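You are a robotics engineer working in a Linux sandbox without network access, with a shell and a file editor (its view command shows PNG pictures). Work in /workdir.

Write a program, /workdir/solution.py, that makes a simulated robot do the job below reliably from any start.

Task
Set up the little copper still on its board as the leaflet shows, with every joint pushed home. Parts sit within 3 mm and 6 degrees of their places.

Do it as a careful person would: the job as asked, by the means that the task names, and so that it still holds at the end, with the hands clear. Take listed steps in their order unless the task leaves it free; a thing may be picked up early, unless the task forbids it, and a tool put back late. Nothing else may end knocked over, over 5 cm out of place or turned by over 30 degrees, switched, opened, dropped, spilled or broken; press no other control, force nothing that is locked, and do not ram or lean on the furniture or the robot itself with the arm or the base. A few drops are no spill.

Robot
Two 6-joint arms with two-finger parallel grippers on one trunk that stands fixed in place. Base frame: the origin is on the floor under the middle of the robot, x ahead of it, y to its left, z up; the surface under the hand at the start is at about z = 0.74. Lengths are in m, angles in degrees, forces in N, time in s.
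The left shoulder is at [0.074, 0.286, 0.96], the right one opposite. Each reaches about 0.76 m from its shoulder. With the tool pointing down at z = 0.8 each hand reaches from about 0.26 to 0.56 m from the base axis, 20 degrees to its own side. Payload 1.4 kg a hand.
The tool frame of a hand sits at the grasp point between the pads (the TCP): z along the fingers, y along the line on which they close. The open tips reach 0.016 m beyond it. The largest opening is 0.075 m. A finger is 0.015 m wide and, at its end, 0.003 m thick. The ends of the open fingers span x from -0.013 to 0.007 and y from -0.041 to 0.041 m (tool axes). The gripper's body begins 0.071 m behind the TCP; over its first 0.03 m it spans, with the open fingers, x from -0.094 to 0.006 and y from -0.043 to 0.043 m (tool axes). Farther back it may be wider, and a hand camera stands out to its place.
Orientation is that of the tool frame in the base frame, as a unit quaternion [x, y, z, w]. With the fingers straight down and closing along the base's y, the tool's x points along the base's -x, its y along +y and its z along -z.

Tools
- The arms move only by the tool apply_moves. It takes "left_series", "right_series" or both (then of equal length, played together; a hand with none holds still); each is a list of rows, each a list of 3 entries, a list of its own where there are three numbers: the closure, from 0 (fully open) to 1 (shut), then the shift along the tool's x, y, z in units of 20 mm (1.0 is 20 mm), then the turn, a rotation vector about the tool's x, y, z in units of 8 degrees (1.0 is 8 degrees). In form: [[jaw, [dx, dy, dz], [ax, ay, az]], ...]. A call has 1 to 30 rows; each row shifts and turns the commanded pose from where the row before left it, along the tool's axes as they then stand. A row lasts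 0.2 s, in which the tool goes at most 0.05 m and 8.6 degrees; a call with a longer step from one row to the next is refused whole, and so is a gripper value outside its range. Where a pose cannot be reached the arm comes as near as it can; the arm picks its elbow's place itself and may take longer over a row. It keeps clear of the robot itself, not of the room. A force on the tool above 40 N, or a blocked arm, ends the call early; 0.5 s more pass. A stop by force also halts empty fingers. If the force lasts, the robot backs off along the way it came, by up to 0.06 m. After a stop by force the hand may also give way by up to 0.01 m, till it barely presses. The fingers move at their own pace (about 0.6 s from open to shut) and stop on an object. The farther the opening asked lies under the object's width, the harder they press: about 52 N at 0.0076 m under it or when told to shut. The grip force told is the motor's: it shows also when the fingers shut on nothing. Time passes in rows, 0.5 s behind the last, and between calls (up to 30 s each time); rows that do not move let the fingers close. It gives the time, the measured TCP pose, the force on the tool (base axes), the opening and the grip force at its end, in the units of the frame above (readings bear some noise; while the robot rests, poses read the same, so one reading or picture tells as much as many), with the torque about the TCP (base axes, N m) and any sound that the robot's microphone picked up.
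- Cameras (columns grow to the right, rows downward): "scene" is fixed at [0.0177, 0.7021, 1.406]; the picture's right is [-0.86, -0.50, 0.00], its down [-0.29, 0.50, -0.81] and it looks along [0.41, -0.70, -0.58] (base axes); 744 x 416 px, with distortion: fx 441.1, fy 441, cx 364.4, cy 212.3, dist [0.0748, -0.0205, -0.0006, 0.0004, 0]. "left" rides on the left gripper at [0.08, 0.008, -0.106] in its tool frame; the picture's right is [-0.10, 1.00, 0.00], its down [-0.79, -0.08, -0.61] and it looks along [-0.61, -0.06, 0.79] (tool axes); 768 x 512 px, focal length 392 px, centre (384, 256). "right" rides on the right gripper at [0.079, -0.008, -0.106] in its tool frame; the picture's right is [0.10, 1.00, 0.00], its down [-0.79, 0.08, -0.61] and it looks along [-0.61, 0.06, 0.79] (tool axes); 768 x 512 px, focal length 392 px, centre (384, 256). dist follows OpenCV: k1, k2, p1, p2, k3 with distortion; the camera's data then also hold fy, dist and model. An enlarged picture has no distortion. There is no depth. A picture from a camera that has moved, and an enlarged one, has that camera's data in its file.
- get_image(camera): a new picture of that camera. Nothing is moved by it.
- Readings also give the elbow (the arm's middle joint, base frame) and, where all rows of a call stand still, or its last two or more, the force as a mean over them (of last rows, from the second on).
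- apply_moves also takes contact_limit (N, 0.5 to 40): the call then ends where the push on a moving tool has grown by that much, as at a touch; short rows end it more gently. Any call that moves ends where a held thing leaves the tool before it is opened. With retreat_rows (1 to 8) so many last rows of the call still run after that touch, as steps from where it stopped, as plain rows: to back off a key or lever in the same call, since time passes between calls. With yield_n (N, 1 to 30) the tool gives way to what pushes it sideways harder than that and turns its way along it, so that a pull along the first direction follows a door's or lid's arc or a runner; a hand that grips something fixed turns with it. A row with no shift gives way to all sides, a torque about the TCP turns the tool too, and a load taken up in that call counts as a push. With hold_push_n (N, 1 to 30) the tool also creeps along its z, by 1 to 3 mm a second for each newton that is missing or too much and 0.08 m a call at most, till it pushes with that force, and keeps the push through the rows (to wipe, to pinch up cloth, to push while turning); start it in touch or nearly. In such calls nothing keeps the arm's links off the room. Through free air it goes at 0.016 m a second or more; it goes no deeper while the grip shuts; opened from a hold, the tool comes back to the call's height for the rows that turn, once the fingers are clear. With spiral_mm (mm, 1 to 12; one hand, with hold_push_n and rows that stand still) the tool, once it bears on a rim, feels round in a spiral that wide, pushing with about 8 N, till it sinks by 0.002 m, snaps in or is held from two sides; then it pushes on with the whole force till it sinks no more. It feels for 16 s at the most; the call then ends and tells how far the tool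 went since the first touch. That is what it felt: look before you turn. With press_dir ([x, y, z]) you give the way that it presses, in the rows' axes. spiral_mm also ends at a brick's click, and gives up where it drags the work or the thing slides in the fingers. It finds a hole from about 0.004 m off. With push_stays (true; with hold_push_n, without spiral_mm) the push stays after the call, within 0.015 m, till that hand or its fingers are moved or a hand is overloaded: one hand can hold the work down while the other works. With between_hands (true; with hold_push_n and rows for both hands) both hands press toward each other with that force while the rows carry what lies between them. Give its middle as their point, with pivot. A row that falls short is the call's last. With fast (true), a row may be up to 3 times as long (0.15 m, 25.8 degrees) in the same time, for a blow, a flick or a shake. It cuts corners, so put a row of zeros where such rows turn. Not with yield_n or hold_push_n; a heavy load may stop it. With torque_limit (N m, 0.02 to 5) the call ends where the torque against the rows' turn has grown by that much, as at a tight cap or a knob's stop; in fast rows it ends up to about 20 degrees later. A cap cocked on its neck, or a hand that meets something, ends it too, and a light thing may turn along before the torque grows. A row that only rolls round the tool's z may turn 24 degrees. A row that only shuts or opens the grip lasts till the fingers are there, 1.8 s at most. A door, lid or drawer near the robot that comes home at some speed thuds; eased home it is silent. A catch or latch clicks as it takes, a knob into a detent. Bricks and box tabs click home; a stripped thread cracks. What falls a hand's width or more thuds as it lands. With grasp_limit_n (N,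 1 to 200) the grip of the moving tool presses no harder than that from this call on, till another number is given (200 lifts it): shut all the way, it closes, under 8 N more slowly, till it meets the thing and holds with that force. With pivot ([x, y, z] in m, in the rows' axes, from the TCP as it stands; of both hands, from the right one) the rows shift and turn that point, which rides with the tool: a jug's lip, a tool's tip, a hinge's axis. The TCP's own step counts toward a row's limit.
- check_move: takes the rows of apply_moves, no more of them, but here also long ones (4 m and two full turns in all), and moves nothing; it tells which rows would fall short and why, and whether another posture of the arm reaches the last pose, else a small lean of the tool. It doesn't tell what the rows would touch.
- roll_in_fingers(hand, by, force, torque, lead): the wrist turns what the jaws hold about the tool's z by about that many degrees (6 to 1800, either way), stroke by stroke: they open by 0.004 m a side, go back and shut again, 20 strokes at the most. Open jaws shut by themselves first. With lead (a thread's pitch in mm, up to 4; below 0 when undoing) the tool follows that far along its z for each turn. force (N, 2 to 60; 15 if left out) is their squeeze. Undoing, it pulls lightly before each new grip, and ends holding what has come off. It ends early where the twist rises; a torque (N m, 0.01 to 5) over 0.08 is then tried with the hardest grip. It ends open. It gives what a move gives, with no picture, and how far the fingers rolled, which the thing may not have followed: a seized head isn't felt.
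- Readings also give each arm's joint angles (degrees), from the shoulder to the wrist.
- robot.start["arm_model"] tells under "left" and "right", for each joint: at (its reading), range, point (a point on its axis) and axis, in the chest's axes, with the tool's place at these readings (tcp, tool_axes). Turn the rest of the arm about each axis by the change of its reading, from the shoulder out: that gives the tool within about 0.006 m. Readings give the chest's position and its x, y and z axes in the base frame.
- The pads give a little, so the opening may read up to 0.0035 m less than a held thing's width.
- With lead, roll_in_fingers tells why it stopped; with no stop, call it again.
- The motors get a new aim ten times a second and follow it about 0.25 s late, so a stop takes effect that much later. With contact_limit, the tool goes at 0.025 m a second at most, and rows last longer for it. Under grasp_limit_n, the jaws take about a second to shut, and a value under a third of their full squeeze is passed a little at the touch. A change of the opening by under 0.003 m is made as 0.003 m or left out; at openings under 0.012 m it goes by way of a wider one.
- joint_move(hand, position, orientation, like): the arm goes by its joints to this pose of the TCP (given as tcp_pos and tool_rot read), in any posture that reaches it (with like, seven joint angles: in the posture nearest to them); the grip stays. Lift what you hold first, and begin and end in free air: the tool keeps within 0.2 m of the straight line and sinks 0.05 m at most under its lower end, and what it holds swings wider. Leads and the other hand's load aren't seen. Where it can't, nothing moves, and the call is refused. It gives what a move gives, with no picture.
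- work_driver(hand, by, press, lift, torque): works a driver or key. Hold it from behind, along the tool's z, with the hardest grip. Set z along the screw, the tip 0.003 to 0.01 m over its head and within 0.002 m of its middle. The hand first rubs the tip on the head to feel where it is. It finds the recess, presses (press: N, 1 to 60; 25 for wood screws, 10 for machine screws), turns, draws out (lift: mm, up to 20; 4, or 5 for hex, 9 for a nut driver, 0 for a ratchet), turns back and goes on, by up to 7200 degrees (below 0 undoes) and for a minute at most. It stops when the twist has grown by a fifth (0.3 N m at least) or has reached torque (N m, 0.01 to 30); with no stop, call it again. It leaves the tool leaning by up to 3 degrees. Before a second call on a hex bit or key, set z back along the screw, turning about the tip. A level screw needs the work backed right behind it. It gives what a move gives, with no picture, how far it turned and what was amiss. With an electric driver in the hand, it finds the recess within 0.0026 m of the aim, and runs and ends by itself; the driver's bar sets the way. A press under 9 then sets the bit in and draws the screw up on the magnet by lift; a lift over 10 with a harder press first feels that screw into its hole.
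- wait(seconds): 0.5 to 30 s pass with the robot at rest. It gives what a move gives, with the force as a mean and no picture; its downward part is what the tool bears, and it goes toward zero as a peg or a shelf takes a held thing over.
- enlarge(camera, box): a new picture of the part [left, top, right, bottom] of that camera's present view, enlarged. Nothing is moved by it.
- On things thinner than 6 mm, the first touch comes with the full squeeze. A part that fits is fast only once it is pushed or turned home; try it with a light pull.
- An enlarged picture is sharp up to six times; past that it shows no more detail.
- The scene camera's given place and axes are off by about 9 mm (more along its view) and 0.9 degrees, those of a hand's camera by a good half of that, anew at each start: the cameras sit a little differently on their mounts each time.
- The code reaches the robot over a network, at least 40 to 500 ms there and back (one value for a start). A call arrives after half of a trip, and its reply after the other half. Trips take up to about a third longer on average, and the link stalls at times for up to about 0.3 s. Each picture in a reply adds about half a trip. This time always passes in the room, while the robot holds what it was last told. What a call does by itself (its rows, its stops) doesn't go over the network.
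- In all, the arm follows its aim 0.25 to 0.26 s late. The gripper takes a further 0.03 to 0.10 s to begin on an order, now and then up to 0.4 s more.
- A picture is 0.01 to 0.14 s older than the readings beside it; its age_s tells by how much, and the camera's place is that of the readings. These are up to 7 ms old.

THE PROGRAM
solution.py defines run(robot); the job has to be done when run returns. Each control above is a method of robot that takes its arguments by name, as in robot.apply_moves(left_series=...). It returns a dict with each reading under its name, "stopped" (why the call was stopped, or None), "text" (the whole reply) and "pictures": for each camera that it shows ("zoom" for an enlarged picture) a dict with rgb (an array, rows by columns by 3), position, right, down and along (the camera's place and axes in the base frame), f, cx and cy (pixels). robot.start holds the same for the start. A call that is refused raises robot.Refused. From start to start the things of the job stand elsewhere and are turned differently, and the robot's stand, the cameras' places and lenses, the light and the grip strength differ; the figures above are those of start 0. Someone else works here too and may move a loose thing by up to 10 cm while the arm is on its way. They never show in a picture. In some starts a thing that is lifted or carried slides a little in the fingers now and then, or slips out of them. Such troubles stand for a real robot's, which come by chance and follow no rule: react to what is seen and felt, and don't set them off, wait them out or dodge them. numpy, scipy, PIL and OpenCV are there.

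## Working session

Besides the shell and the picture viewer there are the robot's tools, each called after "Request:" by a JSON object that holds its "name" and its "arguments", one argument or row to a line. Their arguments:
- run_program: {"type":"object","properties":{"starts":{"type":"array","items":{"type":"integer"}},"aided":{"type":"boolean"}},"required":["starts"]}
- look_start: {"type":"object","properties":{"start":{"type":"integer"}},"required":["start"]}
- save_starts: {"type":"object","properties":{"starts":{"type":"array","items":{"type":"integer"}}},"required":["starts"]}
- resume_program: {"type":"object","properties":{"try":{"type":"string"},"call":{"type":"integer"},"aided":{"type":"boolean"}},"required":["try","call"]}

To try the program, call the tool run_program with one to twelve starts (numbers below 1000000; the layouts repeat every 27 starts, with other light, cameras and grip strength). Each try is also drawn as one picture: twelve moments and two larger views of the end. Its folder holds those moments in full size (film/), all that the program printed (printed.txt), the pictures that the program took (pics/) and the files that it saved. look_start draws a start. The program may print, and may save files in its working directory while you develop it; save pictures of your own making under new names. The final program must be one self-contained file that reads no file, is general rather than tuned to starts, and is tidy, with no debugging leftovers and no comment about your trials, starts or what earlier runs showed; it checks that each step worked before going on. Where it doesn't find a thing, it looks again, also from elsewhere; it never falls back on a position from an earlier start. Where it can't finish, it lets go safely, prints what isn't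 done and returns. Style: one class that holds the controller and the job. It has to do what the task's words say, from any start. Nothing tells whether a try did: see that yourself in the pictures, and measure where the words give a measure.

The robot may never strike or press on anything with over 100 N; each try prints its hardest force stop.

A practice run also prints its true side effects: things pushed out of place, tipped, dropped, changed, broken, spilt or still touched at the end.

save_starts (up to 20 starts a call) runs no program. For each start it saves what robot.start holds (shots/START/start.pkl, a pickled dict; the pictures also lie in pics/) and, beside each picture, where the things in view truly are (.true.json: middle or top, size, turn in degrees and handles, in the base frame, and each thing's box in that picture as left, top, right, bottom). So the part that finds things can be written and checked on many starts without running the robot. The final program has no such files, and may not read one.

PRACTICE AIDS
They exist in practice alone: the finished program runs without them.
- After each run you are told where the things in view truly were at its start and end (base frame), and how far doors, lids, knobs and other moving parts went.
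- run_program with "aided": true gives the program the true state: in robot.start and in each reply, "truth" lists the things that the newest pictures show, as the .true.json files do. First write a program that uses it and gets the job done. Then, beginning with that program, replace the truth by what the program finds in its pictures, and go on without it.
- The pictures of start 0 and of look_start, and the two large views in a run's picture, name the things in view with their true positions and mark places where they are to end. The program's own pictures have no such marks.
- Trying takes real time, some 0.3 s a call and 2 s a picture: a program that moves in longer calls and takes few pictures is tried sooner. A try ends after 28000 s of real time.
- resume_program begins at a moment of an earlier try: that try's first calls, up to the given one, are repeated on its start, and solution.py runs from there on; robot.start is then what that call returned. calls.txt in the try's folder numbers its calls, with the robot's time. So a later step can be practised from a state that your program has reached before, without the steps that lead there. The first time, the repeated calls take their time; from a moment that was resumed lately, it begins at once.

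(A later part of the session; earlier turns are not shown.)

```bash
cd /workdir; cat src/80_class.py src/82_survey.py
```

```text
# ---------------------------------------------------------------- the controller

class Trouble(Exception):
    """A step did not work and has to be tried anew."""


class StillBuilder:
    def __init__(self, robot):
        self.robot = robot
        self.random = np.random.default_rng(0)
        self.things = {}
        self.bulk = [("unknown", standing(0, 0))]
        self.seated = []
        self.lost = {}
        self.arms = {hand: Rec(hand=hand, sightings=[], spell=0, slopes=np.zeros((0, 18)), gain=np.zeros((0, 0)),
                               weights=np.zeros(0), tool=body(np.eye(4)), jaw=0.0, holds=None, grasp=None,
                               bears=False) for hand in SIDE}
        self.take_readings(robot.start)
        for hand, arm in self.arms.items():
            arm.command = arm.reading
            picture = (robot.start["pictures"] or {}).get(hand)  #DBG
            if not picture: continue  #DBG
            picture = robot.start["pictures"][hand]
            arm.mount, arm.focal = inverse(arm.reading) @ camera_pose(picture), picture["f"]

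    # ------------------------------------------------------------ readings and plain moves

    def call(self, control, **arguments):
        reply = getattr(self.robot, control)(**arguments)
        self.take_readings(reply)
        dbg_call(self, control, arguments, reply)  #DBG
        return reply

    def take_readings(self, reply):
        for hand, arm in self.arms.items():
            if reply.get(hand + "_tcp_pos") is not None:
                arm.reading = pose(Rotation.from_quat(reply[hand + "_tool_rot"]).as_matrix(), reply[hand + "_tcp_pos"])
                arm.q = np.delete(reply[hand + "_joint angles"], 2) * DEG
                arm.width = reply[hand + "_gripper_width"]
                arm.force = np.array(reply.get(hand + "_mean force") or reply[hand + "_contact_force"], float)
                self.predict(arm)

    def predict(self, arm):
        """Sets the tool, and what it holds, where the readings say they truly are."""
        arm.tool.pose = nudged(arm.reading, pose_error(arm, arm.q))
        if arm.holds:
            self.things[arm.holds].pose = arm.tool.pose @ self.things[arm.holds].mean

    def play(self, arm, poses, **limits):
        """Runs the hand through commanded poses, one a row. Gives the reason if it was stopped."""
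        rows = rows_for(poses, arm.jaw)
        for first in range(0, len(rows), 30):
            reply = self.call("apply_moves", **{arm.hand + "_series": rows[first:first + 30]}, **limits)
            arm.command = arm.reading if reply["stopped"] else poses[min(first + 30, len(rows))]
            if arm.holds and arm.width < max(arm.held_width - 4 * MM, 0.4 * arm.held_width):
                raise Trouble(f"the {arm.holds} slipped out of the {arm.hand} hand")
            if reply["stopped"]:
                return reply["stopped"]
        return None

    def slide(self, arm, tool, pace=0.012, **limits):
        """Moves the tool straight to a true pose."""
        return self.play(arm, paced(np.array([arm.command, order_for(arm, tool)[0]]), pace, 1), **limits)

    def settle(self, arm, tool, tolerance=0.5 * MM):
        """In free air: takes up what the arm has come to rest short of a true pose."""
        for _ in range(3):
            miss = difference(tool, arm.tool.pose)
            if norm(miss[:3]) < tolerance and norm(miss[3:]) < 10 * tolerance:
                break
            arm.command = arm.reading
            self.slide(arm, tool)
        miss = difference(tool, arm.tool.pose)
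        if norm(miss[:3]) > 5 * MM or norm(miss[3:]) > 3 * DEG:
            raise Trouble(f"the {arm.hand} hand did not get to its place")

    def open_to(self, arm, width, **limits):
        arm.jaw = float(np.clip(1 - width / FULL_OPENING, 0, 1))
        self.call("apply_moves", **{arm.hand + "_series": [[arm.jaw, [0, 0, 0], [0, 0, 0]]]}, **limits)

    # ------------------------------------------------------------ keeping clear

    def other(self, arm):
        return self.arms[OTHER[arm.hand]]

    def obstacles(self, without=()):
        held = [arm.holds for arm in self.arms.values()]
        return self.bulk + [(name, thing.pose) for name, thing in self.things.items() if name not in [*without, *held]]

    def gaps(self, arm, q, tools, opening, obstacles, load=None, alone=False):
        """The least gap, for each posture, between the arm (with a load, given as points) and all else."""
        own = hand_balls(opening)
        if load is not None:
            own = np.vstack([own, np.pad(load, ((0, 0), (0, 1)))])
        links = link_balls(arm.hand, q)
        balls = np.concatenate([placed_balls(tools, own), links[:, 5:]], 1)
        gap = np.minimum(gap_to_things(balls, obstacles), gap_to_room(balls))
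        coarse = np.concatenate([balls[:, :len(HAND_BALLS)], balls[:, len(HAND_BALLS):len(own):8]], 1)
        gap = np.minimum(gap, gap_between(coarse, links[:, :6]))
        if not alone:
            other = self.other(arm)
            its = hand_balls(other.width)
            its = placed_balls(other.tool.pose, np.vstack([HAND_BALLS, its[len(HAND_BALLS)::8]]))
            its = np.vstack([its, link_balls(other.hand, other.q)] + (
                [np.pad(apply(self.things[other.holds].pose, shape_of(other.holds).coarse[::6]), ((0, 0), (0, 1)))] if other.holds else []))
            gap = np.minimum(gap, gap_between(np.concatenate([coarse, links], 1), its) - 0.015)
        return gap

    def load_of(self, arm):
        return apply(self.things[arm.holds].mean, shape_of(arm.holds).coarse) if arm.holds else None

    def way(self, arm, goal):
        """Joint angles along a free way from where the arm is to the goal's."""
        start, obstacles, load = arm.q, self.obstacles(), self.load_of(arm)
        ends = np.array([start, goal])
        tips = true_tool(arm, ends)
        room = self.gaps(arm, ends, tips, arm.width, obstacles, load)

        def leg(a, b):
            return a + np.linspace(0, 1, 2 + int(abs(b - a).max() / (3 * DEG) + norm(b[:3] - a[:3]) / (3 * DEG)))[1:, None] * (b - a)

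        def free(vias):
            q = np.vstack([start] + [leg(a, b) for a, b in zip([start, *vias], [*vias, goal])])
            for some in (q[::5], q):
                tools = true_tool(arm, some)
                from_ends = norm(tools[:, None, :3, 3] - tips[:, :3, 3])
                wanted = np.minimum((room - 2 * MM + 0.15 * from_ends).min(1), 0.018)
                if (self.gaps(arm, some, tools, arm.width, obstacles, load) < wanted).any() or (backward(arm.hand, tools)[1] < -0.5).all():
                    return None
            return q

        def raised(q, height):
            above, spare = backward(arm.hand, shifted(forward(arm.hand, q)[0], height * UP))
            return above if spare > 2 * DEG else q - (0, 2.2 * height, 0, 0, 0, 0)

        lowest = [min(apply(tip, points)[:, 2].min() for points in (finger_points(), load) if points is not None) for tip in tips]
        clear = np.clip(np.minimum(TABLE_Z + CRUISE - np.array(lowest), norm(tips[1, :2, 3] - tips[0, :2, 3])), 0, None)
        lifts = [sorted({0, low, low / 2, low + 0.04, low + 0.1, low + 0.16}) for low in clear]
        heights = sorted(((a, b) for a in lifts[0] for b in lifts[1]),
                         key=lambda pair: sum(pair) + 9 * np.clip(clear - pair, 0, None).sum())
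        choices = [[raised(start, a), raised(goal, b)] for a, b in heights]
        for _ in range(80):
            via = (start + goal + FOLDED) / 3 + self.random.normal(0, (0.5, 0.35, 0.3, 0.3, 0.2, 0.4))
            first, last = self.random.choice((0, 0.05, 0.12), 2)
            choices.append([raised(start, first), np.clip(via, JOINT_LOW + 0.2, JOINT_HIGH - 0.2), raised(goal, last)])
        for vias in choices:
            if (backward(arm.hand, forward(arm.hand, np.array(vias))[0])[1] > 0).all() and (q := free(vias)) is not None:
                return q
        return None

    def travel(self, arm, tool):
        """Takes the tool through free air to a true pose."""
        self.follow(arm, order_for(arm, tool)[1])
        self.settle(arm, tool, 2.5 * MM)

    def follow(self, arm, goal):
        q = self.way(arm, goal)
        if q is None:
            raise Trouble(f"no free way for the {arm.hand} hand")
        poses = forward(arm.hand, q)[0]
        if self.play(arm, paced(np.concatenate([poses, poses[-1:]]), 0.025 if arm.holds else 0.035, 2)):
            raise Trouble(f"the {arm.hand} arm met something on its way")

    def park(self, arm):
        if norm(arm.q - PARKED) > 0.1:
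            self.follow(arm, PARKED)

    # ------------------------------------------------------------ looking

    def view_of(self, arm, picture, carrier):
        view, other = make_view(picture, carrier, arm.mount), self.other(arm)
        view.hidden = hand_mask(view, arm.width + MM * bool(arm.holds), 1.5 * MM)
        for ball in link_balls(other.hand, other.q):
            cover(view, view.hidden, ball[None, :3], 1.15 * ball[3])
        view.screens = [(name, frame, 2 * MM) for name, frame in hand_pieces(other.tool.pose, other.width)]
        return view

    def snap(self, arm):
        """A view of a hand's camera; its carrier is the tool, expected where the readings say."""
        picture = self.call("get_image", camera=arm.hand)["pictures"][arm.hand]
        arm.tool.mean, arm.tool.prior = arm.tool.pose.copy(), pose_doubt(arm, arm.q) + arm.bears * spread(2 * MM, 0.4 * DEG)
        return self.view_of(arm, picture, arm.tool)

    def close_up(self, arm, view, points):
        """An enlarged view of the points, or None if they do not show."""
        pixels, depth = project(view, points)
        pixels = pixels[(depth > 0.03) & (pixels > 0).all(1) & (pixels < view.size).all(1)]
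        if len(pixels) < 3:
            return None
        half = np.maximum(np.ptp(pixels, axis=0) / 2 + 8, (64, 43))
        middle = (pixels.min(0) + pixels.max(0)) / 2
        box = np.clip(np.r_[middle - half, middle + half], 0, np.tile(view.size, 2))
        picture = self.call("enlarge", camera=arm.hand, box=[int(v) for v in box])["pictures"]["zoom"]
        return self.view_of(arm, picture, arm.tool)

    def look(self, arms, focus=None):
        """Takes pictures (also enlarged ones of the focus points) and brings hands and things into line with them."""
        views = [self.snap(arm) for arm in arms]
        resting = {name: thing for name, thing in self.things.items() if name not in self.lost}
        support = fit(views, resting, (6, 4, 3, 2))
        for arm, view in zip(arms, views):
            if arm.holds and backing({k: v for k, v in support.items() if views[k[0]] is view}, arm.holds)[1] < 0.45:
                self.find_in_hand(arm, view)
                support = fit(views, resting, (4, 3, 2, 1.5))
        close = [] if focus is None else [self.close_up(arm, view, focus) for arm, view in zip(arms, views)]
        close = [view for view in close if view is not None]
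        support = fit(views + close, resting, (6, 4, 3, 2, 1.5, 1.5) if close else (1.5, 1.2))
        for k, arm in enumerate(arms):
            length, share = backing({key: v for key, v in support.items() if key[0] == k and key[1] != arm.holds})
            if length > 150 and share > 0.4 and not arm.bears:
                arm.sightings = arm.sightings[-70:] + [sighting(arm.q, arm.spell, arm.reading, arm.tool)]
                learn_faults(arm)
        dbg_look(self, arms, views + close, resting, support)  #DBG
        self.remember(resting, support)
        return views, support

    def remember(self, things, support):
        """Makes the fitted poses the ones to expect, and notes which things were not where they should be."""
        for name, thing in things.items():
            length, share = backing(support, name)
            if thing.parent is None:
                if length > 100 and share < 0.3:
                    self.lost[name] = thing.mean[:3, 3]
                    thing.pose = thing.mean.copy()
                elif length > 20:
                    step = difference(thing.pose, thing.mean) * (1, 1, 0, 0, 0, 1)
                    thing.mean = nudged(thing.mean, step)
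                    thing.prior = spread(0.7 * MM, 0.15 * DEG, 0.25 * MM, 0.7 * DEG)
            elif name in [arm.holds for arm in self.arms.values()] and share > 0.35:
                thing.mean, thing.prior = inverse(thing.parent.pose) @ thing.pose, thing.cov + GRIP_DRIFT
        for arm in self.arms.values():
            self.predict(arm)

    def find_in_hand(self, arm, view):
        """Searches for a part that has slid or turned between the pads."""
        thing = self.things[arm.holds]
        shifts = np.arange(-15, 15.1, 2.5) * MM
        steps = np.array([(x, 0, z, 0, a, 0) for x in shifts for z in shifts for a in np.arange(-40, 41, 5) * DEG])
        pivot = pose(position=thing.mean[:3, :3] @ arm.grasp.middle + thing.mean[:3, 3])
        grips = nudged(pivot, steps) @ inverse(pivot) @ thing.mean
        edges = visible_edges(view, arm.holds, thing.pose)
        if len(edges.index) > 10:
            scores = pose_scores(view, edges, arm.tool.pose @ grips, 2) - 0.1 * norm(steps * (15, 0, 15, 0, 0.5, 0))
            thing.mean, thing.prior = grips[scores.argmax()], GRIP_DOUBT
            thing.pose = arm.tool.pose @ thing.mean

    def vantage(self, arm, point, rises, ranges, worth=lambda view: 0.0, tries=25):
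        """A true tool pose, clear of everything, from which the camera sees the point well."""
        count, uniform = 4000, self.random.uniform
        rise, far = uniform(*rises, count) * DEG, uniform(*ranges, count)
        where = np.c_[uniform(-0.45, 0.45, count), uniform(-0.48, -0.3, count), np.ones(count)]
        facing = tool_axes(bearing(arm.hand, point)[0] + uniform(-2, 2, count), np.pi / 2 - rise - 16 * DEG, uniform(-0.5, 0.5, count))
        eye = point - far[:, None] * unit(np.einsum("nij,nj->ni", facing @ arm.mount[:3, :3], where))
        tools = pose(facing, eye - facing @ arm.mount[:3, 3])
        _, q, room = order_for(arm, tools)
        costs = strain(q, room) + 2 * far + 0.15 * norm(q - arm.q) + 0.3 * abs(where[:, 0])
        order = [k for k in np.argsort(costs)[:600] if np.isfinite(costs[k])]
        best, obstacles = (np.inf, None), self.obstacles()
        for some in np.array_split(self.random.permutation(order), 20):
            if len(some) and tries > 0:
                for k in some[self.gaps(arm, q[some], tools[some], arm.width, obstacles) > 0.015][:4]:
                    tries -= 1
                    best = min(best, (costs[k] - worth(self.sketch(arm, tools[k])), tools[k]), key=lambda pair: pair[0])
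        return best[1]

    def sketch(self, arm, tool):
        """The view, without a picture, that a hand's camera would have from a pose."""
        blank = {"rgb": np.zeros((64, 96, 3), np.uint8), "f": arm.focal / 8, "cx": 48, "cy": 32}
        return self.view_of(arm, blank, body(tool))

    def shown_share(self, view, name, frame, zone=None):
        """The share of a thing's edges, of those near the points zone if given, that nothing hides in the view."""
        others = [(n, thing.pose, 0.0) for n, thing in self.things.items() if n != name]
        bare = Rec(**{**vars(view), "screens": [], "hidden": 0 * view.hidden, "f": view.f / 4})
        lengths = []
        for edges in (visible_edges(view, name, frame, others), visible_edges(bare, name, frame)):
            near = 1 if zone is None else norm(apply(frame, edges.points)[:, None] - zone).min(1, initial=9) < 0.02
            lengths.append((edges.lengths * edges.trust * near).sum())
        return lengths[0] / (lengths[1] + 1e-6)

    # ------------------------------------------------------------ finding the things

    def calibrate_mount(self, arm):
        """Measures how the camera sits on the hand, from where the fingers show in its picture."""
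        camera = body(arm.mount, spread(3.5 * MM, 0.4 * DEG))
        view = make_view(self.call("get_image", camera=arm.hand)["pictures"][arm.hand], camera)
        view.hidden[int(0.77 * view.size[1]):] = 1
        fingers = {name: body(frame) for name, frame in hand_pieces(np.eye(4), arm.width)[:2]}
        aim(view, fingers, 20, 2)
        support = fit([view], fingers, (8, 6, 5, 4, 3, 2, 2, 1.5))
        log("mount", arm.hand, backing(support), difference(camera.pose, camera.mean) * 1000)  #DBG
        if backing(support)[1] > 0.5:
            arm.mount = camera.pose
        return backing(support)[1] > 0.5

    def survey_view(self, arm, x, y, z, heading, tilt):
        """Takes a view from a pose, given for the left hand. The view keeps its own carrier and readings."""
        side = SIDE[arm.hand]
        q, _ = backward(arm.hand, pose(tool_axes(side * heading * DEG, tilt * DEG), (x, side * y, z)))
        self.follow(arm, q)
        view = self.snap(arm)
        view.carrier = body(arm.tool.pose, arm.tool.prior)
        view.arm, view.q, view.reading = arm, arm.q, arm.reading
        return view

    def adjust(self, views, reaches):
        """Fits survey views and the things found so far, and learns the arms' errors from them."""
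        for arm in self.arms.values():
            arm.sightings = [s for s in arm.sightings if s.spell >= 0]
        support = fit(views, self.things, reaches)
        for k, view in enumerate(views):
            length, share = backing({key: v for key, v in support.items() if key[0] == k})
            view.good = length > 200 and share > 0.45
            if view.good:
                view.arm.sightings.append(sighting(view.q, -1, view.reading, view.carrier))
        for arm in self.arms.values():
            learn_faults(arm)
            self.predict(arm)
        for view in views:
            expected = nudged(view.reading, pose_error(view.arm, view.q))
            view.carrier.mean, view.carrier.prior = expected, 2 * pose_doubt(view.arm, view.q)
            if not view.good:
                view.carrier.pose = expected.copy()
        log("adjust", [round(backing({key: v for key, v in support.items() if key[0] == k})[1], 2) for k in range(len(views))])  #DBG
        return support

    def survey(self):
        """Looks over the whole table with both hands' cameras."""
        views = []
        for arm in self.arms.values():
            self.park(self.other(arm))
            self.calibrate_mount(arm)
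            self.open_to(arm, 0.0, grasp_limit_n=10)
            views += [self.survey_view(arm, *place) for place in SURVEY]
        return views
```

```bash
cd /workdir; cat src/84_handle.py src/86_job.py
```

```text
    # ------------------------------------------------------------ choosing grasps

    def options(self, arm, name, frame, over, at_seat=False):
        """All the ways for a hand to hold a part at a pose, with their costs; collisions are tried later."""
        grasps = grasps_of(name)
        frames = frame @ twins(name, 36) if at_seat or name not in SYMMETRY else frame[None]
        tools = frames[:, None] @ np.array([grasp.frame for grasp in grasps])
        costs = np.full(tools.shape[:2], np.inf)
        likely = (tools[..., 2, 2] < 0.6) & (gap_to_room(placed_balls(tools, HAND_BALLS[[0, 3, 12, 15, -2, -1]])) > 0)
        if likely.any():
            costs[likely] = strain(*order_for(arm, tools[likely])[1:]) + 2 * tools[likely][:, 2, 1] ** 2
        obstacles = self.obstacles([name])
        return Rec(arm=arm, grasps=grasps, frames=frames, tools=tools, costs=costs, tried=np.isinf(costs), over=over,
                   obstacles=obstacles, at_seat=at_seat)

    def try_option(self, options, index):
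        """Adds to an option's cost what its nearness to other things and its way in cost."""
        tool, arm, width = options.tools[index], options.arm, options.grasps[index[1]].width
        tools = shifted(tool, np.array([0 * UP, 0.02 * way_in(tool), APPROACH * way_in(tool), options.over * UP]))
        _, q, room = order_for(arm, tools)
        options.tried[index], cost = True, np.inf
        if (room > 2 * DEG).all():
            opening = release_width(width) if options.at_seat else open_width(width)
            gap = min(self.gaps(arm, q, tools, opening, options.obstacles, alone=True).min(),
                      self.gaps(arm, q[:1], tools[:1], width, options.obstacles, alone=True).min())
            if gap > 1.5 * MM:
                cost = 1.2 * np.clip(1 - gap / 0.009, 0, 1) ** 2 + 0.5 * strain(q, room).max()
        options.costs[index] += cost

    def cheapest(self, ends, extra=0.0):
        """The grasp that is best for all the ends together: its cost, number, and at each end the number of the twin."""
        own = np.array([grasp.cost for grasp in ends[0].grasps]) + extra
        while True:
            total = own + sum(end.costs.min(0) for end in ends)
            g = total.argmin()
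            chosen = [(end.costs[:, g].argmin(), g) for end in ends]
            open_ends = [(end, index) for end, index in zip(ends, chosen) if not end.tried[index]]
            if np.isinf(total[g]) or not open_ends:
                return total[g], g, [index[0] for index in chosen]
            self.try_option(*open_ends[-1])

    def seat_of(self, name):
        """The pose that a part has to end in."""
        base = self.things[PARTS[name].base].pose
        if name == "neck":
            ends = [apply(self.things[n].pose, np.array([[0, 0, z * MM]]))[0] for n, z in (("dome", 49), ("worm", 70))]
            along = ends[1] - ends[0]
            return pose(rot(2, np.arctan2(along[1], along[0])), np.r_[np.mean(ends, 0)[:2], ends[0][2] - 21 * MM])
        return base @ PARTS[name].seat

    def free_spots(self, name):
        """Places on the table, handy for the arms, where a part may be put down for a new grasp."""
        spots = np.array([(x, y, TABLE_Z) for x in np.arange(0.28, 0.6, 0.02) for y in np.arange(-0.56, 0.57, 0.02)])
        balls = np.c_[spots + 0.015 * UP, np.full(len(spots), norm(shape_of(name).coarse[:, :2]).max() + 0.01)]
        gap = gap_to_things(balls[:, None], self.obstacles([name]))
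        chosen = []
        for wish in [(x, y) for x in (0.36, 0.48) for y in (-0.35, -0.15, 0.0, 0.15, 0.35)]:
            cost = np.where(gap > 0.005, norm(spots[:, :2] - wish) - 3 * gap, np.inf)
            if cost.min() < 0.1 and all(norm(spots[cost.argmin()] - spot) > 0.05 for spot in chosen):
                chosen.append(spots[cost.argmin()])
        return chosen

    def plan(self, name):
        """Chooses hand and grasp for a part, and where to put it: its seat, or the table to take it anew."""
        thing, seat, best = self.things[name], self.seat_of(name), Rec(cost=np.inf)
        starts = {hand: self.options(arm, name, thing.pose, LIFT) for hand, arm in self.arms.items()}
        seats = {hand: self.options(arm, name, seat, PARTS[name].over, True) for hand, arm in self.arms.items()}

        def consider(hand, end, extra):
            nonlocal best
            cost, g, (first, last) = self.cheapest([starts[hand], end], extra)
            if cost < best.cost:
                best = Rec(cost=cost, arm=self.arms[hand], grasp=end.grasps[g], goal=end.frames[last], at_seat=end.at_seat,
                           twin=inverse(thing.pose) @ starts[hand].frames[first])

        for hand in SIDE:
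            consider(hand, seats[hand], 0.0)
        if best.cost > GOOD_ENOUGH:
            own, stops = np.array([grasp.cost for grasp in grasps_of(name)]), []
            for spot in self.free_spots(name):
                for rest in resting_poses(name):
                    plain = name not in SYMMETRY and lean_of(rest) % np.pi < 0.01
                    for yaw in np.arange(0, 1 if plain else 360, 45) * DEG:
                        frame = standing(*spot[:2], yaw) @ rest
                        stops.append(Rec(cost=np.inf, fee=2.0 + 1.5 * (lean_of(rest) > 0.01), options={
                            hand: self.options(arm, name, frame, LIFT) for hand, arm in self.arms.items()}))
            for hand in SIDE:
                for g in np.flatnonzero(np.isfinite(seats[hand].costs.min(0))):
                    while not seats[hand].tried[index := (seats[hand].costs[:, g].argmin(), g)]:
                        self.try_option(seats[hand], index)
            onward = {hand: seats[hand].costs.min(0) + own for hand in SIDE}
            for _ in range(3):
                for stop in stops:
                    stop.cost = stop.fee + min((stop.options[hand].costs.min(0) + onward[hand]).min() for hand in SIDE)
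                onward = {hand: np.min([onward[hand]] + [stop.cost + own + stop.options[hand].costs.min(0) for stop in stops], 0)
                          for hand in SIDE}
            for stop in sorted(stops, key=lambda stop: stop.cost):
                for hand in SIDE:
                    if stop.cost < best.cost:
                        consider(hand, stop.options[hand], stop.cost)
        if np.isinf(best.cost):
            raise Trouble(f"no grasp takes the {name} to its place")
        dbg_plan(self, name, best)  #DBG
        return best

    # ------------------------------------------------------------ taking and putting

    def check_in_place(self, name, expected):
        moved = difference(self.things[name].pose, expected)
        if name in self.lost or norm(moved[:3]) > 0.012:
            raise Trouble(f"the {name} is not where it was")

    def pick(self, name, plan):
        arm, thing, grasp = plan.arm, self.things[name], plan.grasp
        self.park(self.other(arm))
        self.open_to(arm, open_width(grasp.width))
        thing.pose, thing.mean = thing.pose @ plan.twin, thing.mean @ plan.twin
        expected, tool = thing.pose.copy(), thing.pose @ grasp.frame
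        self.travel(arm, shifted(tool, APPROACH * way_in(tool)))
        for height in (0.015, 0.0):
            if thing.parent is None:
                thing.prior = spread(3 * MM, 0.15 * DEG, 0.25 * MM, 3 * DEG)
            self.look([arm])
            self.check_in_place(name, expected)
            tool = thing.pose @ grasp.frame
            if height:
                self.slide(arm, shifted(tool, height * way_in(tool)), contact_limit=12)
                self.settle(arm, shifted(tool, height * way_in(tool)), 1.0 * MM)
            elif self.slide(arm, tool, 0.005, contact_limit=8) and norm(difference(tool, arm.tool.pose)[:3]) > 3 * MM:
                raise Trouble(f"the fingers met something on their way to the {name}")
        self.settle(arm, tool, 0.8 * MM)
        self.open_to(arm, 0.0, grasp_limit_n=grasp.force)
        self.call("wait", seconds=0.5)
        log("gripped", name, "width %.1f of %.1f" % (arm.width * 1000, grasp.width * 1000), difference(arm.tool.pose, tool) * 1000)  #DBG
        if not max(grasp.width - 4.5 * MM, 0.3 * grasp.width) < arm.width < grasp.width + 4 * MM:
            self.open_to(arm, open_width(grasp.width))
            raise Trouble(f"the fingers did not close on the {name} as they should")
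        held = self.things[name] = body(thing.pose, GRIP_DOUBT, arm.tool)
        held.mean[1, 3] -= apply(held.mean, grasp.middle[None])[0, 1]
        arm.holds, arm.grasp, arm.held_width, arm.spell = name, grasp, arm.width, arm.spell + 1
        self.slide(arm, shifted(arm.tool.pose, LIFT * UP), 0.008)
        self.look([arm])

    def tool_at(self, arm, goal):
        """The tool's pose that has the held part at the goal."""
        return goal @ inverse(self.things[arm.holds].mean)

    def aligned(self, name, seat, goal):
        """Of the poses that seat a part, the one nearest to goal."""
        if name in SYMMETRY:
            return min(seat @ twins(name, 1), key=lambda frame: norm(difference(frame, goal)[3:]))
        return pose(swing(goal[:3, 2], seat[:3, 2]) @ goal[:3, :3], seat[:3, 3])

    def let_go(self, arm):
        """Opens the fingers and draws the hand up and away."""
        name, thing = arm.holds, self.things[arm.holds]
        arm.holds, arm.spell = None, arm.spell + 1
        self.things[name] = on_table(thing.pose, 3 * MM, 3 * DEG)
        self.open_to(arm, release_width(arm.grasp.width))
        self.slide(arm, shifted(arm.tool.pose, APPROACH * way_in(arm.tool.pose)), 0.008)

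    def put_down(self, arm, goal):
        """Sets the held part on the table."""
        name = arm.holds
        self.travel(arm, self.tool_at(arm, shifted(goal, LIFT * UP)))
        self.look([arm])
        self.slide(arm, self.tool_at(arm, shifted(goal, 0.008 * UP)), contact_limit=12)
        self.settle(arm, self.tool_at(arm, shifted(goal, 0.008 * UP)))
        self.slide(arm, self.tool_at(arm, shifted(goal, -1.5 * MM * UP)), 0.003, contact_limit=8)
        self.let_go(arm)
        self.things[name] = on_table(goal, 3 * MM, 3 * DEG)
        self.look([arm])

    def watch(self, arm, name, goal):
        """Brings the other hand's camera to where it sees the held part and its seat. Gives the points to look at."""
        watcher, spec, thing = self.other(arm), PARTS[name], self.things[name]
        points = shape_of(name).coarse
        feet = [apply(goal, points[(points[:, 2] < z + spec.entry + 0.004) & (x * points[:, 0] >= 0)]) for x, z in
                ([(1, 0.0), (-1, 0.021)] if name == "neck" else [(0, 0.0)])]
        if name == "worm":
            feet = [foot + 0.06 * UP for foot in feet]
        zone, bases = np.vstack(feet), ["dome", "worm"] if name == "neck" else [spec.base]
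        holder = unit((zone.mean(0) - (arm.tool.pose @ arm.mount)[:3, 3]))

        def worth(view):
            across = norm(np.cross(holder, unit(zone.mean(0) - lens_of(view)[:3, 3])))
            shares = [self.shown_share(view, base, self.things[base].pose, zone) for base in bases]
            return 1.5 * across + 3 * self.shown_share(view, name, thing.pose) + 3 * min(shares)

        self.open_to(watcher, 0.0, grasp_limit_n=10)
        tool = self.vantage(watcher, zone.mean(0) + 0.015 * UP, (15, 42), (0.24, 0.42), worth)
        if tool is not None:
            self.travel(watcher, tool)
        return ([arm] if tool is None else [watcher, arm]), zone

    def line_up(self, arm, name, goal, height, arms, zone):
        """Holds the part straight over its seat at a height, by sight. Gives the seat as last seen."""
        for _ in range(4):
            self.settle(arm, self.tool_at(arm, shifted(goal, height * UP)))
            self.look(arms, np.vstack([zone, apply(self.things[name].pose, shape_of(name).coarse)]))
            goal = self.aligned(name, self.seat_of(name), goal)
            miss = difference(shifted(goal, height * UP), self.things[name].pose)
            log("line up", name, "h %.0f" % (height * 1000), "miss", miss[:3] * 1000, miss[3:] / DEG)  #DBG
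            if norm(miss[:2]) < 1.5 * MM and abs(miss[2]) < 3 * MM and norm(miss[3:]) < 2 * DEG:
                break
        self.settle(arm, self.tool_at(arm, shifted(goal, height * UP)), 0.4 * MM)
        return goal

    def seat(self, arm, name, goal):
        """Puts the held part in its place and pushes it home."""
        spec = PARTS[name]
        self.travel(arm, self.tool_at(arm, shifted(goal, spec.over * UP)))
        arms, zone = self.watch(arm, name, goal)
        goal = self.line_up(arm, name, goal, spec.over, arms, zone)
        low = spec.entry + 4 * MM
        if self.slide(arm, self.tool_at(arm, shifted(goal, low * UP)), 0.005, contact_limit=10):
            raise Trouble(f"the {name} met something on its way down")
        goal = self.line_up(arm, name, goal, low, arms, zone)
        dbg_insert(self, arm, name, goal, arms, zone)  #DBG

    # ------------------------------------------------------------ the job

    def fetch(self, name):
        """Takes a part to its place, with new grasps on the way if need be."""
        for _ in range(4):
            plan = self.plan(name)
            self.pick(name, plan)
            if plan.at_seat:
                return self.seat(plan.arm, name, plan.goal)
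            self.put_down(plan.arm, plan.goal)
        raise Trouble(f"the {name} could not be taken in a way that fits its place")

    def work(self):
        dbg_resume(self) or dbg_find(self, self.survey())  #DBG
        for name in PARTS:
            if name not in self.seated:
                dbg_save(self, name)  #DBG
                for k in range(3):  #DBG
                    try:  #DBG
                        self.fetch(name)
                        break  #DBG
                    except Trouble as e:  #DBG
                        if "not where" not in str(e): raise  #DBG
                        t = D.truth[name]; self.lost.pop(name, None)  #DBG
                        self.things[name] = on_table(standing(*t["centre"][:2], t["yaw"] * DEG))  #DBG
        for arm in self.arms.values():
            self.park(arm)


def run(robot):
    dbg_run(StillBuilder(robot))  #DBG
```

```bash
cd /workdir; cat src/95_debug.py dev/common.py dev/build.py dev/t_plan.py dev/grab.py dev/sheet.py
```

```text
#DBG<
import os, pickle, time, traceback
np.set_printoptions(precision=2, suppress=True, linewidth=200)
NAMES = {'still board': 'board', 'spirit burner': 'burner', 'iron furnace': 'furnace', 'copper boiler': 'boiler', 'herb sieve': 'sieve', 'copper dome': 'dome', 'tasting cup': 'cup', 'tub stand': 'stand', 'cooling tub': 'tub', 'copper worm': 'worm', 'swan neck': 'neck', 'thermometer': 'thermometer', 'pipe holder': 'pipe holder', 'thermometer holder': 'block', 'leaflet': 'leaflet'}
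D = Rec(calls=0, truth={}, t=0, looks=0, tape=[], quiet=False, draw=True, t0=time.time(), pics=0, push=[])


def log(*a):
    line = "[%d %.0fs] " % (D.calls, D.t) + " ".join(str(np.array(x)) if isinstance(x, (list, tuple)) and x and isinstance(x[0], float) else str(x) for x in a)
    if D.quiet:
        print(line)
    else:
        open("log.txt", "a").write(line + "\n")


def dbg_call(B, control, arguments, reply):
    D.calls += 1
    D.t = reply.get("t", D.t)
    for t in reply.get("truth") or []:
        D.truth[NAMES.get(t["name"], t["name"])] = dict(t, call=D.calls)
    if not D.quiet:
        D.tape.append((control, {k: v for k, v in arguments.items() if "series" not in k},
                       {**{k: v for k, v in reply.items() if k != "pictures"},
                        "pictures": {c: {k: v for k, v in p.items() if k != "rgb"} for c, p in (reply.get("pictures") or {}).items()}}))
    extra = [l for l in reply["text"].splitlines() if not l.startswith(("t:", "left_", "right_", "chest", "truth", "picture", "left joints", "right joints", "stops so far", "stopped in"))]
    if control in ("apply_moves", "wait") and (reply["stopped"] or extra):
        log("   call", control, {k: v for k, v in arguments.items() if "series" not in k}, "stopped:", (reply["stopped"] or "")[:110], "|", " / ".join(extra)[:400])


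def dbg_draw(view, things, scale=1.0):
    im = np.uint8(255 * (np.clip(view.image[..., ::-1], 0, 255) / 255) ** 0.75)
    im[view.hidden > 0] = im[view.hidden > 0] // 2 + np.uint8([0, 0, 40])
    im = cv2.resize(im, None, fx=scale, fy=scale, interpolation=cv2.INTER_CUBIC)
    near = {n: b for n, b in things.items() if in_sight(view, n, b.pose)}
    for n, b in near.items():
        e = visible_edges(view, n, b.pose, [(m, c.pose, 2e-4) for m, c in near.items() if m != n])
        if len(e.index):
            for p, r in zip((edges_in_view(view, e, b.pose)[0] + .5) * scale - .5, e.rim):
                cv2.circle(im, tuple(int(v) for v in np.round(p * 16)), 11, (0, 255, 0) if r else (255, 0, 255), -1, cv2.LINE_AA, 4)
    return im


def dbg_tile(ims, cols, out):
    w, h = max(i.shape[1] for i in ims), max(i.shape[0] for i in ims)
    W = np.zeros((h * ((len(ims) + cols - 1) // cols), w * cols, 3), np.uint8)
    for k, i in enumerate(ims):
        W[k // cols * h:k // cols * h + i.shape[0], k % cols * w:k % cols * w + i.shape[1]] = i
    cv2.imwrite(out, W, [cv2.IMWRITE_JPEG_QUALITY, 85])


def dbg_truth(B, name):
    t, b = D.truth.get(name), D.truth.get("board")
    if not t or not b:
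        return ""
    rel = rot(2, -b["yaw"] * DEG) @ (np.array(t["centre"]) - b["centre"]) * 1000
    est = ""
    if name in B.things:
        c = apply(inverse(B.things["board"].pose) @ B.things[name].pose, shape_of(name).middle[None])[0] * 1000
        est = " est %s lean %.1f" % (c[:2], lean_of(B.things[name].pose) / DEG)
    return "TRUE(%d) %s rel %s z %s tilt %s yaw %s%s" % (t["call"], name, rel[:2], (np.array(t["foot_top_z"]) - .74) * 1000, t["tilt"], t["yaw"], est)


def dbg_look(B, arms, views, things, support):
    D.looks += 1
    text = " ".join("%s:%.0f/%.2f" % (n[:4], *backing(support, n)) for n in things if backing(support, n)[0] > 20)
    log("look %d" % D.looks, [a.hand for a in arms], text)
    for a in arms:
        d = difference(a.tool.pose, a.tool.mean)
        log("     ", a.hand, "surprise", d[:3] * 1000, d[3:] / DEG, "F", a.force, "w %.1f" % (a.width * 1000))
        if a.holds:
            th = B.things[a.holds]
            d = difference(inverse(a.tool.pose) @ th.pose, th.mean)
            log("      grip change", d[:3] * 1000, d[3:] / DEG, "sd", np.sqrt(np.diag(th.cov))[:3] * 1000, np.sqrt(np.diag(th.cov))[3:] / DEG, dbg_truth(B, a.holds))
    if D.draw:
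        dbg_tile([dbg_draw(v, things) for v in views], 2 if len(views) > 1 else 1, "look%03d.jpg" % D.looks)


def dbg_plan(B, name, best):
    t0, t1 = B.things[name].pose @ best.twin @ best.grasp.frame, best.goal @ best.grasp.frame
    log("plan", name, best.arm.hand, "seat" if best.at_seat else "table", "cost %.2f" % best.cost, "grasp", best.grasp.middle * 1000, "w %.0f" % (best.grasp.width * 1000),
        "tilt %.0f" % (np.arccos(-t0[2, 2]) / DEG), "q", backward(best.arm.hand, t0)[0].round(2) / DEG // 1, "->", backward(best.arm.hand, t1)[0] / DEG // 1, "goal", best.goal[:3, 3])


def dbg_find(B, views):
    for n, t in D.truth.items():
        frame = standing(*t["centre"][:2], t["yaw"] * DEG, t["foot_top_z"][0] - .74)
        if n in SHAPES and n != "leaflet":
            B.things[n] = on_table(frame, 2 * MM, 1 * DEG)
        else:
            log("other", t)
    B.bulk = [("leaflet", standing(*D.truth["leaflet"]["centre"][:2], D.truth["leaflet"]["yaw"] * DEG))] if "leaflet" in D.truth else []
    B.bulk += [("bottle", standing(*t["centre"][:2])) for n, t in D.truth.items() if "bottle" in n]
    for view in views:
        aim(view, B.things, 50, 4)
        view.grain = None
    B.adjust(views, (8, 6, 4, 3, 2, 1.5))
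    support = B.adjust(views, (4, 3, 2, 1.5))
    B.remember(B.things, support)
    dbg_tile([dbg_draw(v, {**B.things, **{n + str(i): body(f) for i, (n, f) in enumerate(B.bulk)}}, 0.66) for v in views], 4, "survey.jpg")
    log("missing", [n for n in [*PARTS, *FIXTURES] if n not in D.truth])


def dbg_height(B, name, goal):
    d = difference(B.things[name].pose, B.aligned(name, B.seat_of(name), goal))
    return "off %s %s" % (d[:3] * 1000, d[3:] / DEG)


def dbg_insert(B, arm, name, goal, arms, zone):
    focus = np.vstack([zone, apply(goal, shape_of(name).coarse)])
    stop = B.slide(arm, B.tool_at(arm, shifted(goal, -3 * MM * UP)), 0.003, contact_limit=5)
    log("touch", bool(stop), dbg_height(B, name, goal), arm.force)
    arm.bears = True
    B.things[name].prior = GRIP_DOUBT / 4
    B.look(arms, focus)
    log("seen", dbg_height(B, name, goal))
    if PARTS[name].push:
        first = arm.reading
        for k in range(12):
            target = shifted(arm.command, -2.5 * MM * UP)
            if B.play(arm, np.array([arm.command, target, target, target, target])):
                break
            r = D.tape[-1][2]
            B.call("get_image", camera=arms[0].hand)
            d, e = difference(arm.command, arm.reading), difference(arm.reading, first)
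            log("PUSH", k, "cmd-read", d[:3] * 1000, d[3:] / DEG, "moved", e[:3] * 1000, e[3:] / DEG, "F", arm.force, "M", r[arm.hand + "_moment"], dbg_truth(B, name))
            D.push.append((arm.hand, name, arm.command, arm.reading, arm.q, arm.force, r[arm.hand + "_moment"]))
            if norm(arm.force) > 33:
                break
        for k in range(3):
            B.play(arm, np.array([arm.command, arm.reading, arm.reading, arm.reading]))
            log("unload", arm.force, difference(arm.reading, first)[:3] * 1000)
        B.things[name].prior = GRIP_DOUBT
        B.look(arms, focus)
        log("seen", dbg_height(B, name, goal))
    arm.bears = False
    B.let_go(arm)
    B.things[name] = body(B.aligned(name, B.seat_of(name), goal), spread(1 * MM, 2 * DEG, 3 * MM), B.things[PARTS[name].base])
    B.look(arms, focus)
    log("released", dbg_height(B, name, goal), dbg_truth(B, name))
    B.things[name] = body(B.things[name].pose, spread(0.5 * MM, 0.3 * DEG), B.things[PARTS[name].base])
    B.seated.append(name)


def dbg_save(B, name):
    if not D.quiet:
        log("===== %s (resume at call %d)" % (name, D.calls))
        pickle.dump(({k: v for k, v in vars(B).items() if k != "robot"}, D.truth, D.calls, D.looks), open("state_%s.pkl" % name, "wb"))


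def dbg_resume(B):
    if "RESUME" not in globals():
        return False
    import base64, zlib
    state, D.truth, D.calls, D.looks = pickle.loads(zlib.decompress(base64.b64decode(RESUME)))
    vars(B).update(state)
    return True


def dbg_run(B):
    try:
        B.work()
    except Exception:
        log(traceback.format_exc())
        print(traceback.format_exc()[-600:])
    pickle.dump(D.push, open("push.pkl", "wb"))
    log("end; real %.0f s, cpu %.0f s" % (time.time() - D.t0, time.process_time()))
    pickle.dump((D.tape, {k: v for k, v in B.robot.start.items() if k != "pictures"}, {c: {k: v for k, v in p.items() if k != "rgb"} for c, p in B.robot.start["pictures"].items()}), open("tape.pkl", "wb"))
#DBG>
import sys,json,glob,time,pickle,os; sys.path.insert(0,'/workdir/dev')
import numpy as np,cv2
import build
from truth import truth
S=build.load()
np.set_printoptions(precision=2,suppress=True,linewidth=170)
NAMES={'still board':'board','spirit burner':'burner','iron furnace':'furnace','copper boiler':'boiler','herb sieve':'sieve','copper dome':'dome','tasting cup':'cup','tub stand':'stand','cooling tub':'tub','copper worm':'worm','swan neck':'neck','thermometer':'thermometer','pipe holder':'pipe holder','thermometer holder':'block','leaflet':'leaflet'}
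def pic(f):
    d=json.load(open(f[:-4]+'.json'));d['rgb']=cv2.imread(f)[...,::-1].copy();return d
def true_poses(s):
    out={}
    for n,t in truth(s).items():
        if n in NAMES and NAMES[n] in S.SHAPES:
            out[NAMES[n]]=S.standing(*t['centre'][:2],np.radians(t['yaw']),t['foot_top_z'][0]-.74)
    return out
def tile(ims,cols,out):
    w=max(i.shape[1] for i in ims);h=max(i.shape[0] for i in ims)
    W=np.zeros((h*((len(ims)+cols-1)//cols),w*cols,3),np.uint8)
    for k,i in enumerate(ims): W[k//cols*h:k//cols*h+i.shape[0],k%cols*w:k%cols*w+i.shape[1]]=i
    cv2.imwrite(out,W)
class Fake:
    class Refused(Exception): pass
    def __init__(s,n): s.start=pickle.load(open(f'/workdir/shots/{n}/start.pkl','rb'))
class End(BaseException): pass
class Replay:
    """Gives the replies of an earlier try in order. loose: pictures are matched in order, other calls get the readings before the next picture."""
    class Refused(Exception): pass
    def __init__(s,run,stop=None,loose=False):
        s.dir=glob.glob(f'/workdir/runs/{run}*')[0];s.tape,start,pics=pickle.load(open(s.dir+'/tape.pkl','rb'))
        s.files=sorted(glob.glob(s.dir+'/pics/*.png'));s.k=0;s.stop=stop;s.loose=loose
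        s.start=dict(start,pictures={c:dict(p,rgb=np.zeros((512,768,3),np.uint8)) for c,p in pics.items()})
        s.files=[f for f in s.files if not f.split('/')[-1].startswith('000')]
        s.number={};n=0
        for i,t in enumerate(s.tape):
            for c in t[2]['pictures']: s.number[i,c]=n;n+=1
        assert n==len(s.files),(n,len(s.files))
    def reply(s,i):
        r=s.tape[i][2]
        return dict(r,pictures={c:dict(p,rgb=cv2.imread(s.files[s.number[i,c]])[...,::-1].copy()) for c,p in r['pictures'].items()})
    def __getattr__(s,name):
        def f(**a):
            if s.k>=len(s.tape) or (s.stop and s.k>=s.stop): raise End()
            if s.loose:
                j=next((j for j in range(s.k,len(s.tape)) if s.tape[j][0] in('get_image','enlarge')),None)
                if j is None: raise End()
                if name in('get_image','enlarge'): s.k=j+1;return s.reply(j)
                return dict(s.tape[j][2],pictures={},stopped=None)
            if s.tape[s.k][0]!=name: print('DIVERGED at',s.k,name,s.tape[s.k][0]);raise End()
            s.k+=1;return s.reply(s.k-1)
        return f
def replay(run,stop=None,loose=False,draw=False):
    S.D.quiet=True;S.D.draw=draw;B=S.StillBuilder(Replay(run,stop,loose))
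    try: B.work()
    except End: pass
    except Exception:
        import traceback;traceback.print_exc()
    return B
import glob,sys,re
def source(debug=True,extra=None,upto='99'):
    out=''
    for f in sorted(glob.glob('/workdir/src/*.py')):
        if f.split('/')[-1][:2]<=upto: out+=open(f).read()
    if not debug:
        out=re.sub(r'(?ms)^[ ]*#DBG<\n.*?#DBG>\n','',out)
        out=''.join(l for l in out.splitlines(True) if not l.rstrip().endswith('#DBG'))
    if extra: out+='\n'+open(extra).read()
    return out
def load(upto='99',extra=None):
    import importlib.util
    import os
    p=f'/tmp/sol_{os.getpid()}.py';open(p,'w').write(source(True,extra,upto))
    sp=importlib.util.spec_from_file_location('sol',p);m=importlib.util.module_from_spec(sp);sp.loader.exec_module(m);return m
if __name__=='__main__':
    a=sys.argv[1:]
    text=source('final' not in a,next((x for x in a if x.endswith('.py')),None))
    for x in a:
        if x.endswith('.pkl'):
            import base64,zlib
            text+='\nRESUME=%r\n'%base64.b64encode(zlib.compress(open(x,'rb').read()))
    open('/workdir/solution.py','w').write(text)
from common import *
S.D.quiet=True
for s in map(int,sys.argv[1:]):
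    B=S.StillBuilder(Fake(s));T=true_poses(s);print('== start',s,[n for n in list(S.PARTS)+S.FIXTURES if n not in T])
    B.things={n:S.on_table(M) for n,M in T.items() if n!='leaflet'};B.bulk=[('leaflet',T['leaflet'])] if 'leaflet' in T else []
    for n in S.PARTS:
        if n in B.things:
            for k in range(4):
                t=time.time()
                try: p=B.plan(n)
                except S.Trouble as e: print('!!!!',e);break
                if time.time()-t>4: print('   time %.1f'%(time.time()-t))
                B.things[n]=S.on_table(p.goal)
                if p.at_seat: break
        B.things[n]=S.on_table(B.seat_of(n))
"""Replays a try and keeps the views and fitted things of each look."""
from common import *
import copy
def grab(run,keep=lambda n:True,stop=None):
    out=[];S.log=lambda *a:None
    def hook(B,arms,views,things,support):
        S.D.looks+=1
        if keep(S.D.looks):
            cars={}
            vs=[S.Rec(**{**vars(v),'grain':None,'carrier':cars.setdefault(id(v.carrier),S.body(v.carrier.pose,S.spread(.002,.5*S.DEG)))}) for v in views]
            out.append((S.D.looks,vs,{n:b.pose.copy() for n,b in things.items()}))
    S.dbg_look=hook;cwd=os.getcwd();os.chdir('/tmp');replay(run,stop);os.chdir(cwd)
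    return out
import sys
from PIL import Image, ImageDraw
def sheet(files,out,cols=3,crop=None,scale=1.0):
    ims=[Image.open(f).convert('RGB') for f in files]
    if crop: ims=[im.crop(crop) for im in ims]
    if scale!=1: ims=[im.resize((int(im.width*scale),int(im.height*scale)),Image.LANCZOS) for im in ims]
    w=max(i.width for i in ims);h=max(i.height for i in ims)
    W=Image.new('RGB',(w*cols,h*((len(ims)+cols-1)//cols)))
    for i,im in enumerate(ims):
        W.paste(im,((i%cols)*w,(i//cols)*h)); ImageDraw.Draw(W).text(((i%cols)*w+2,(i//cols)*h+2),files[i].split('/')[-1][:-4],fill=(255,255,0))
    W.save(out)
if __name__=='__main__':
    sheet(sys.argv[4:],sys.argv[1],int(sys.argv[2]),None,float(sys.argv[3]))
```

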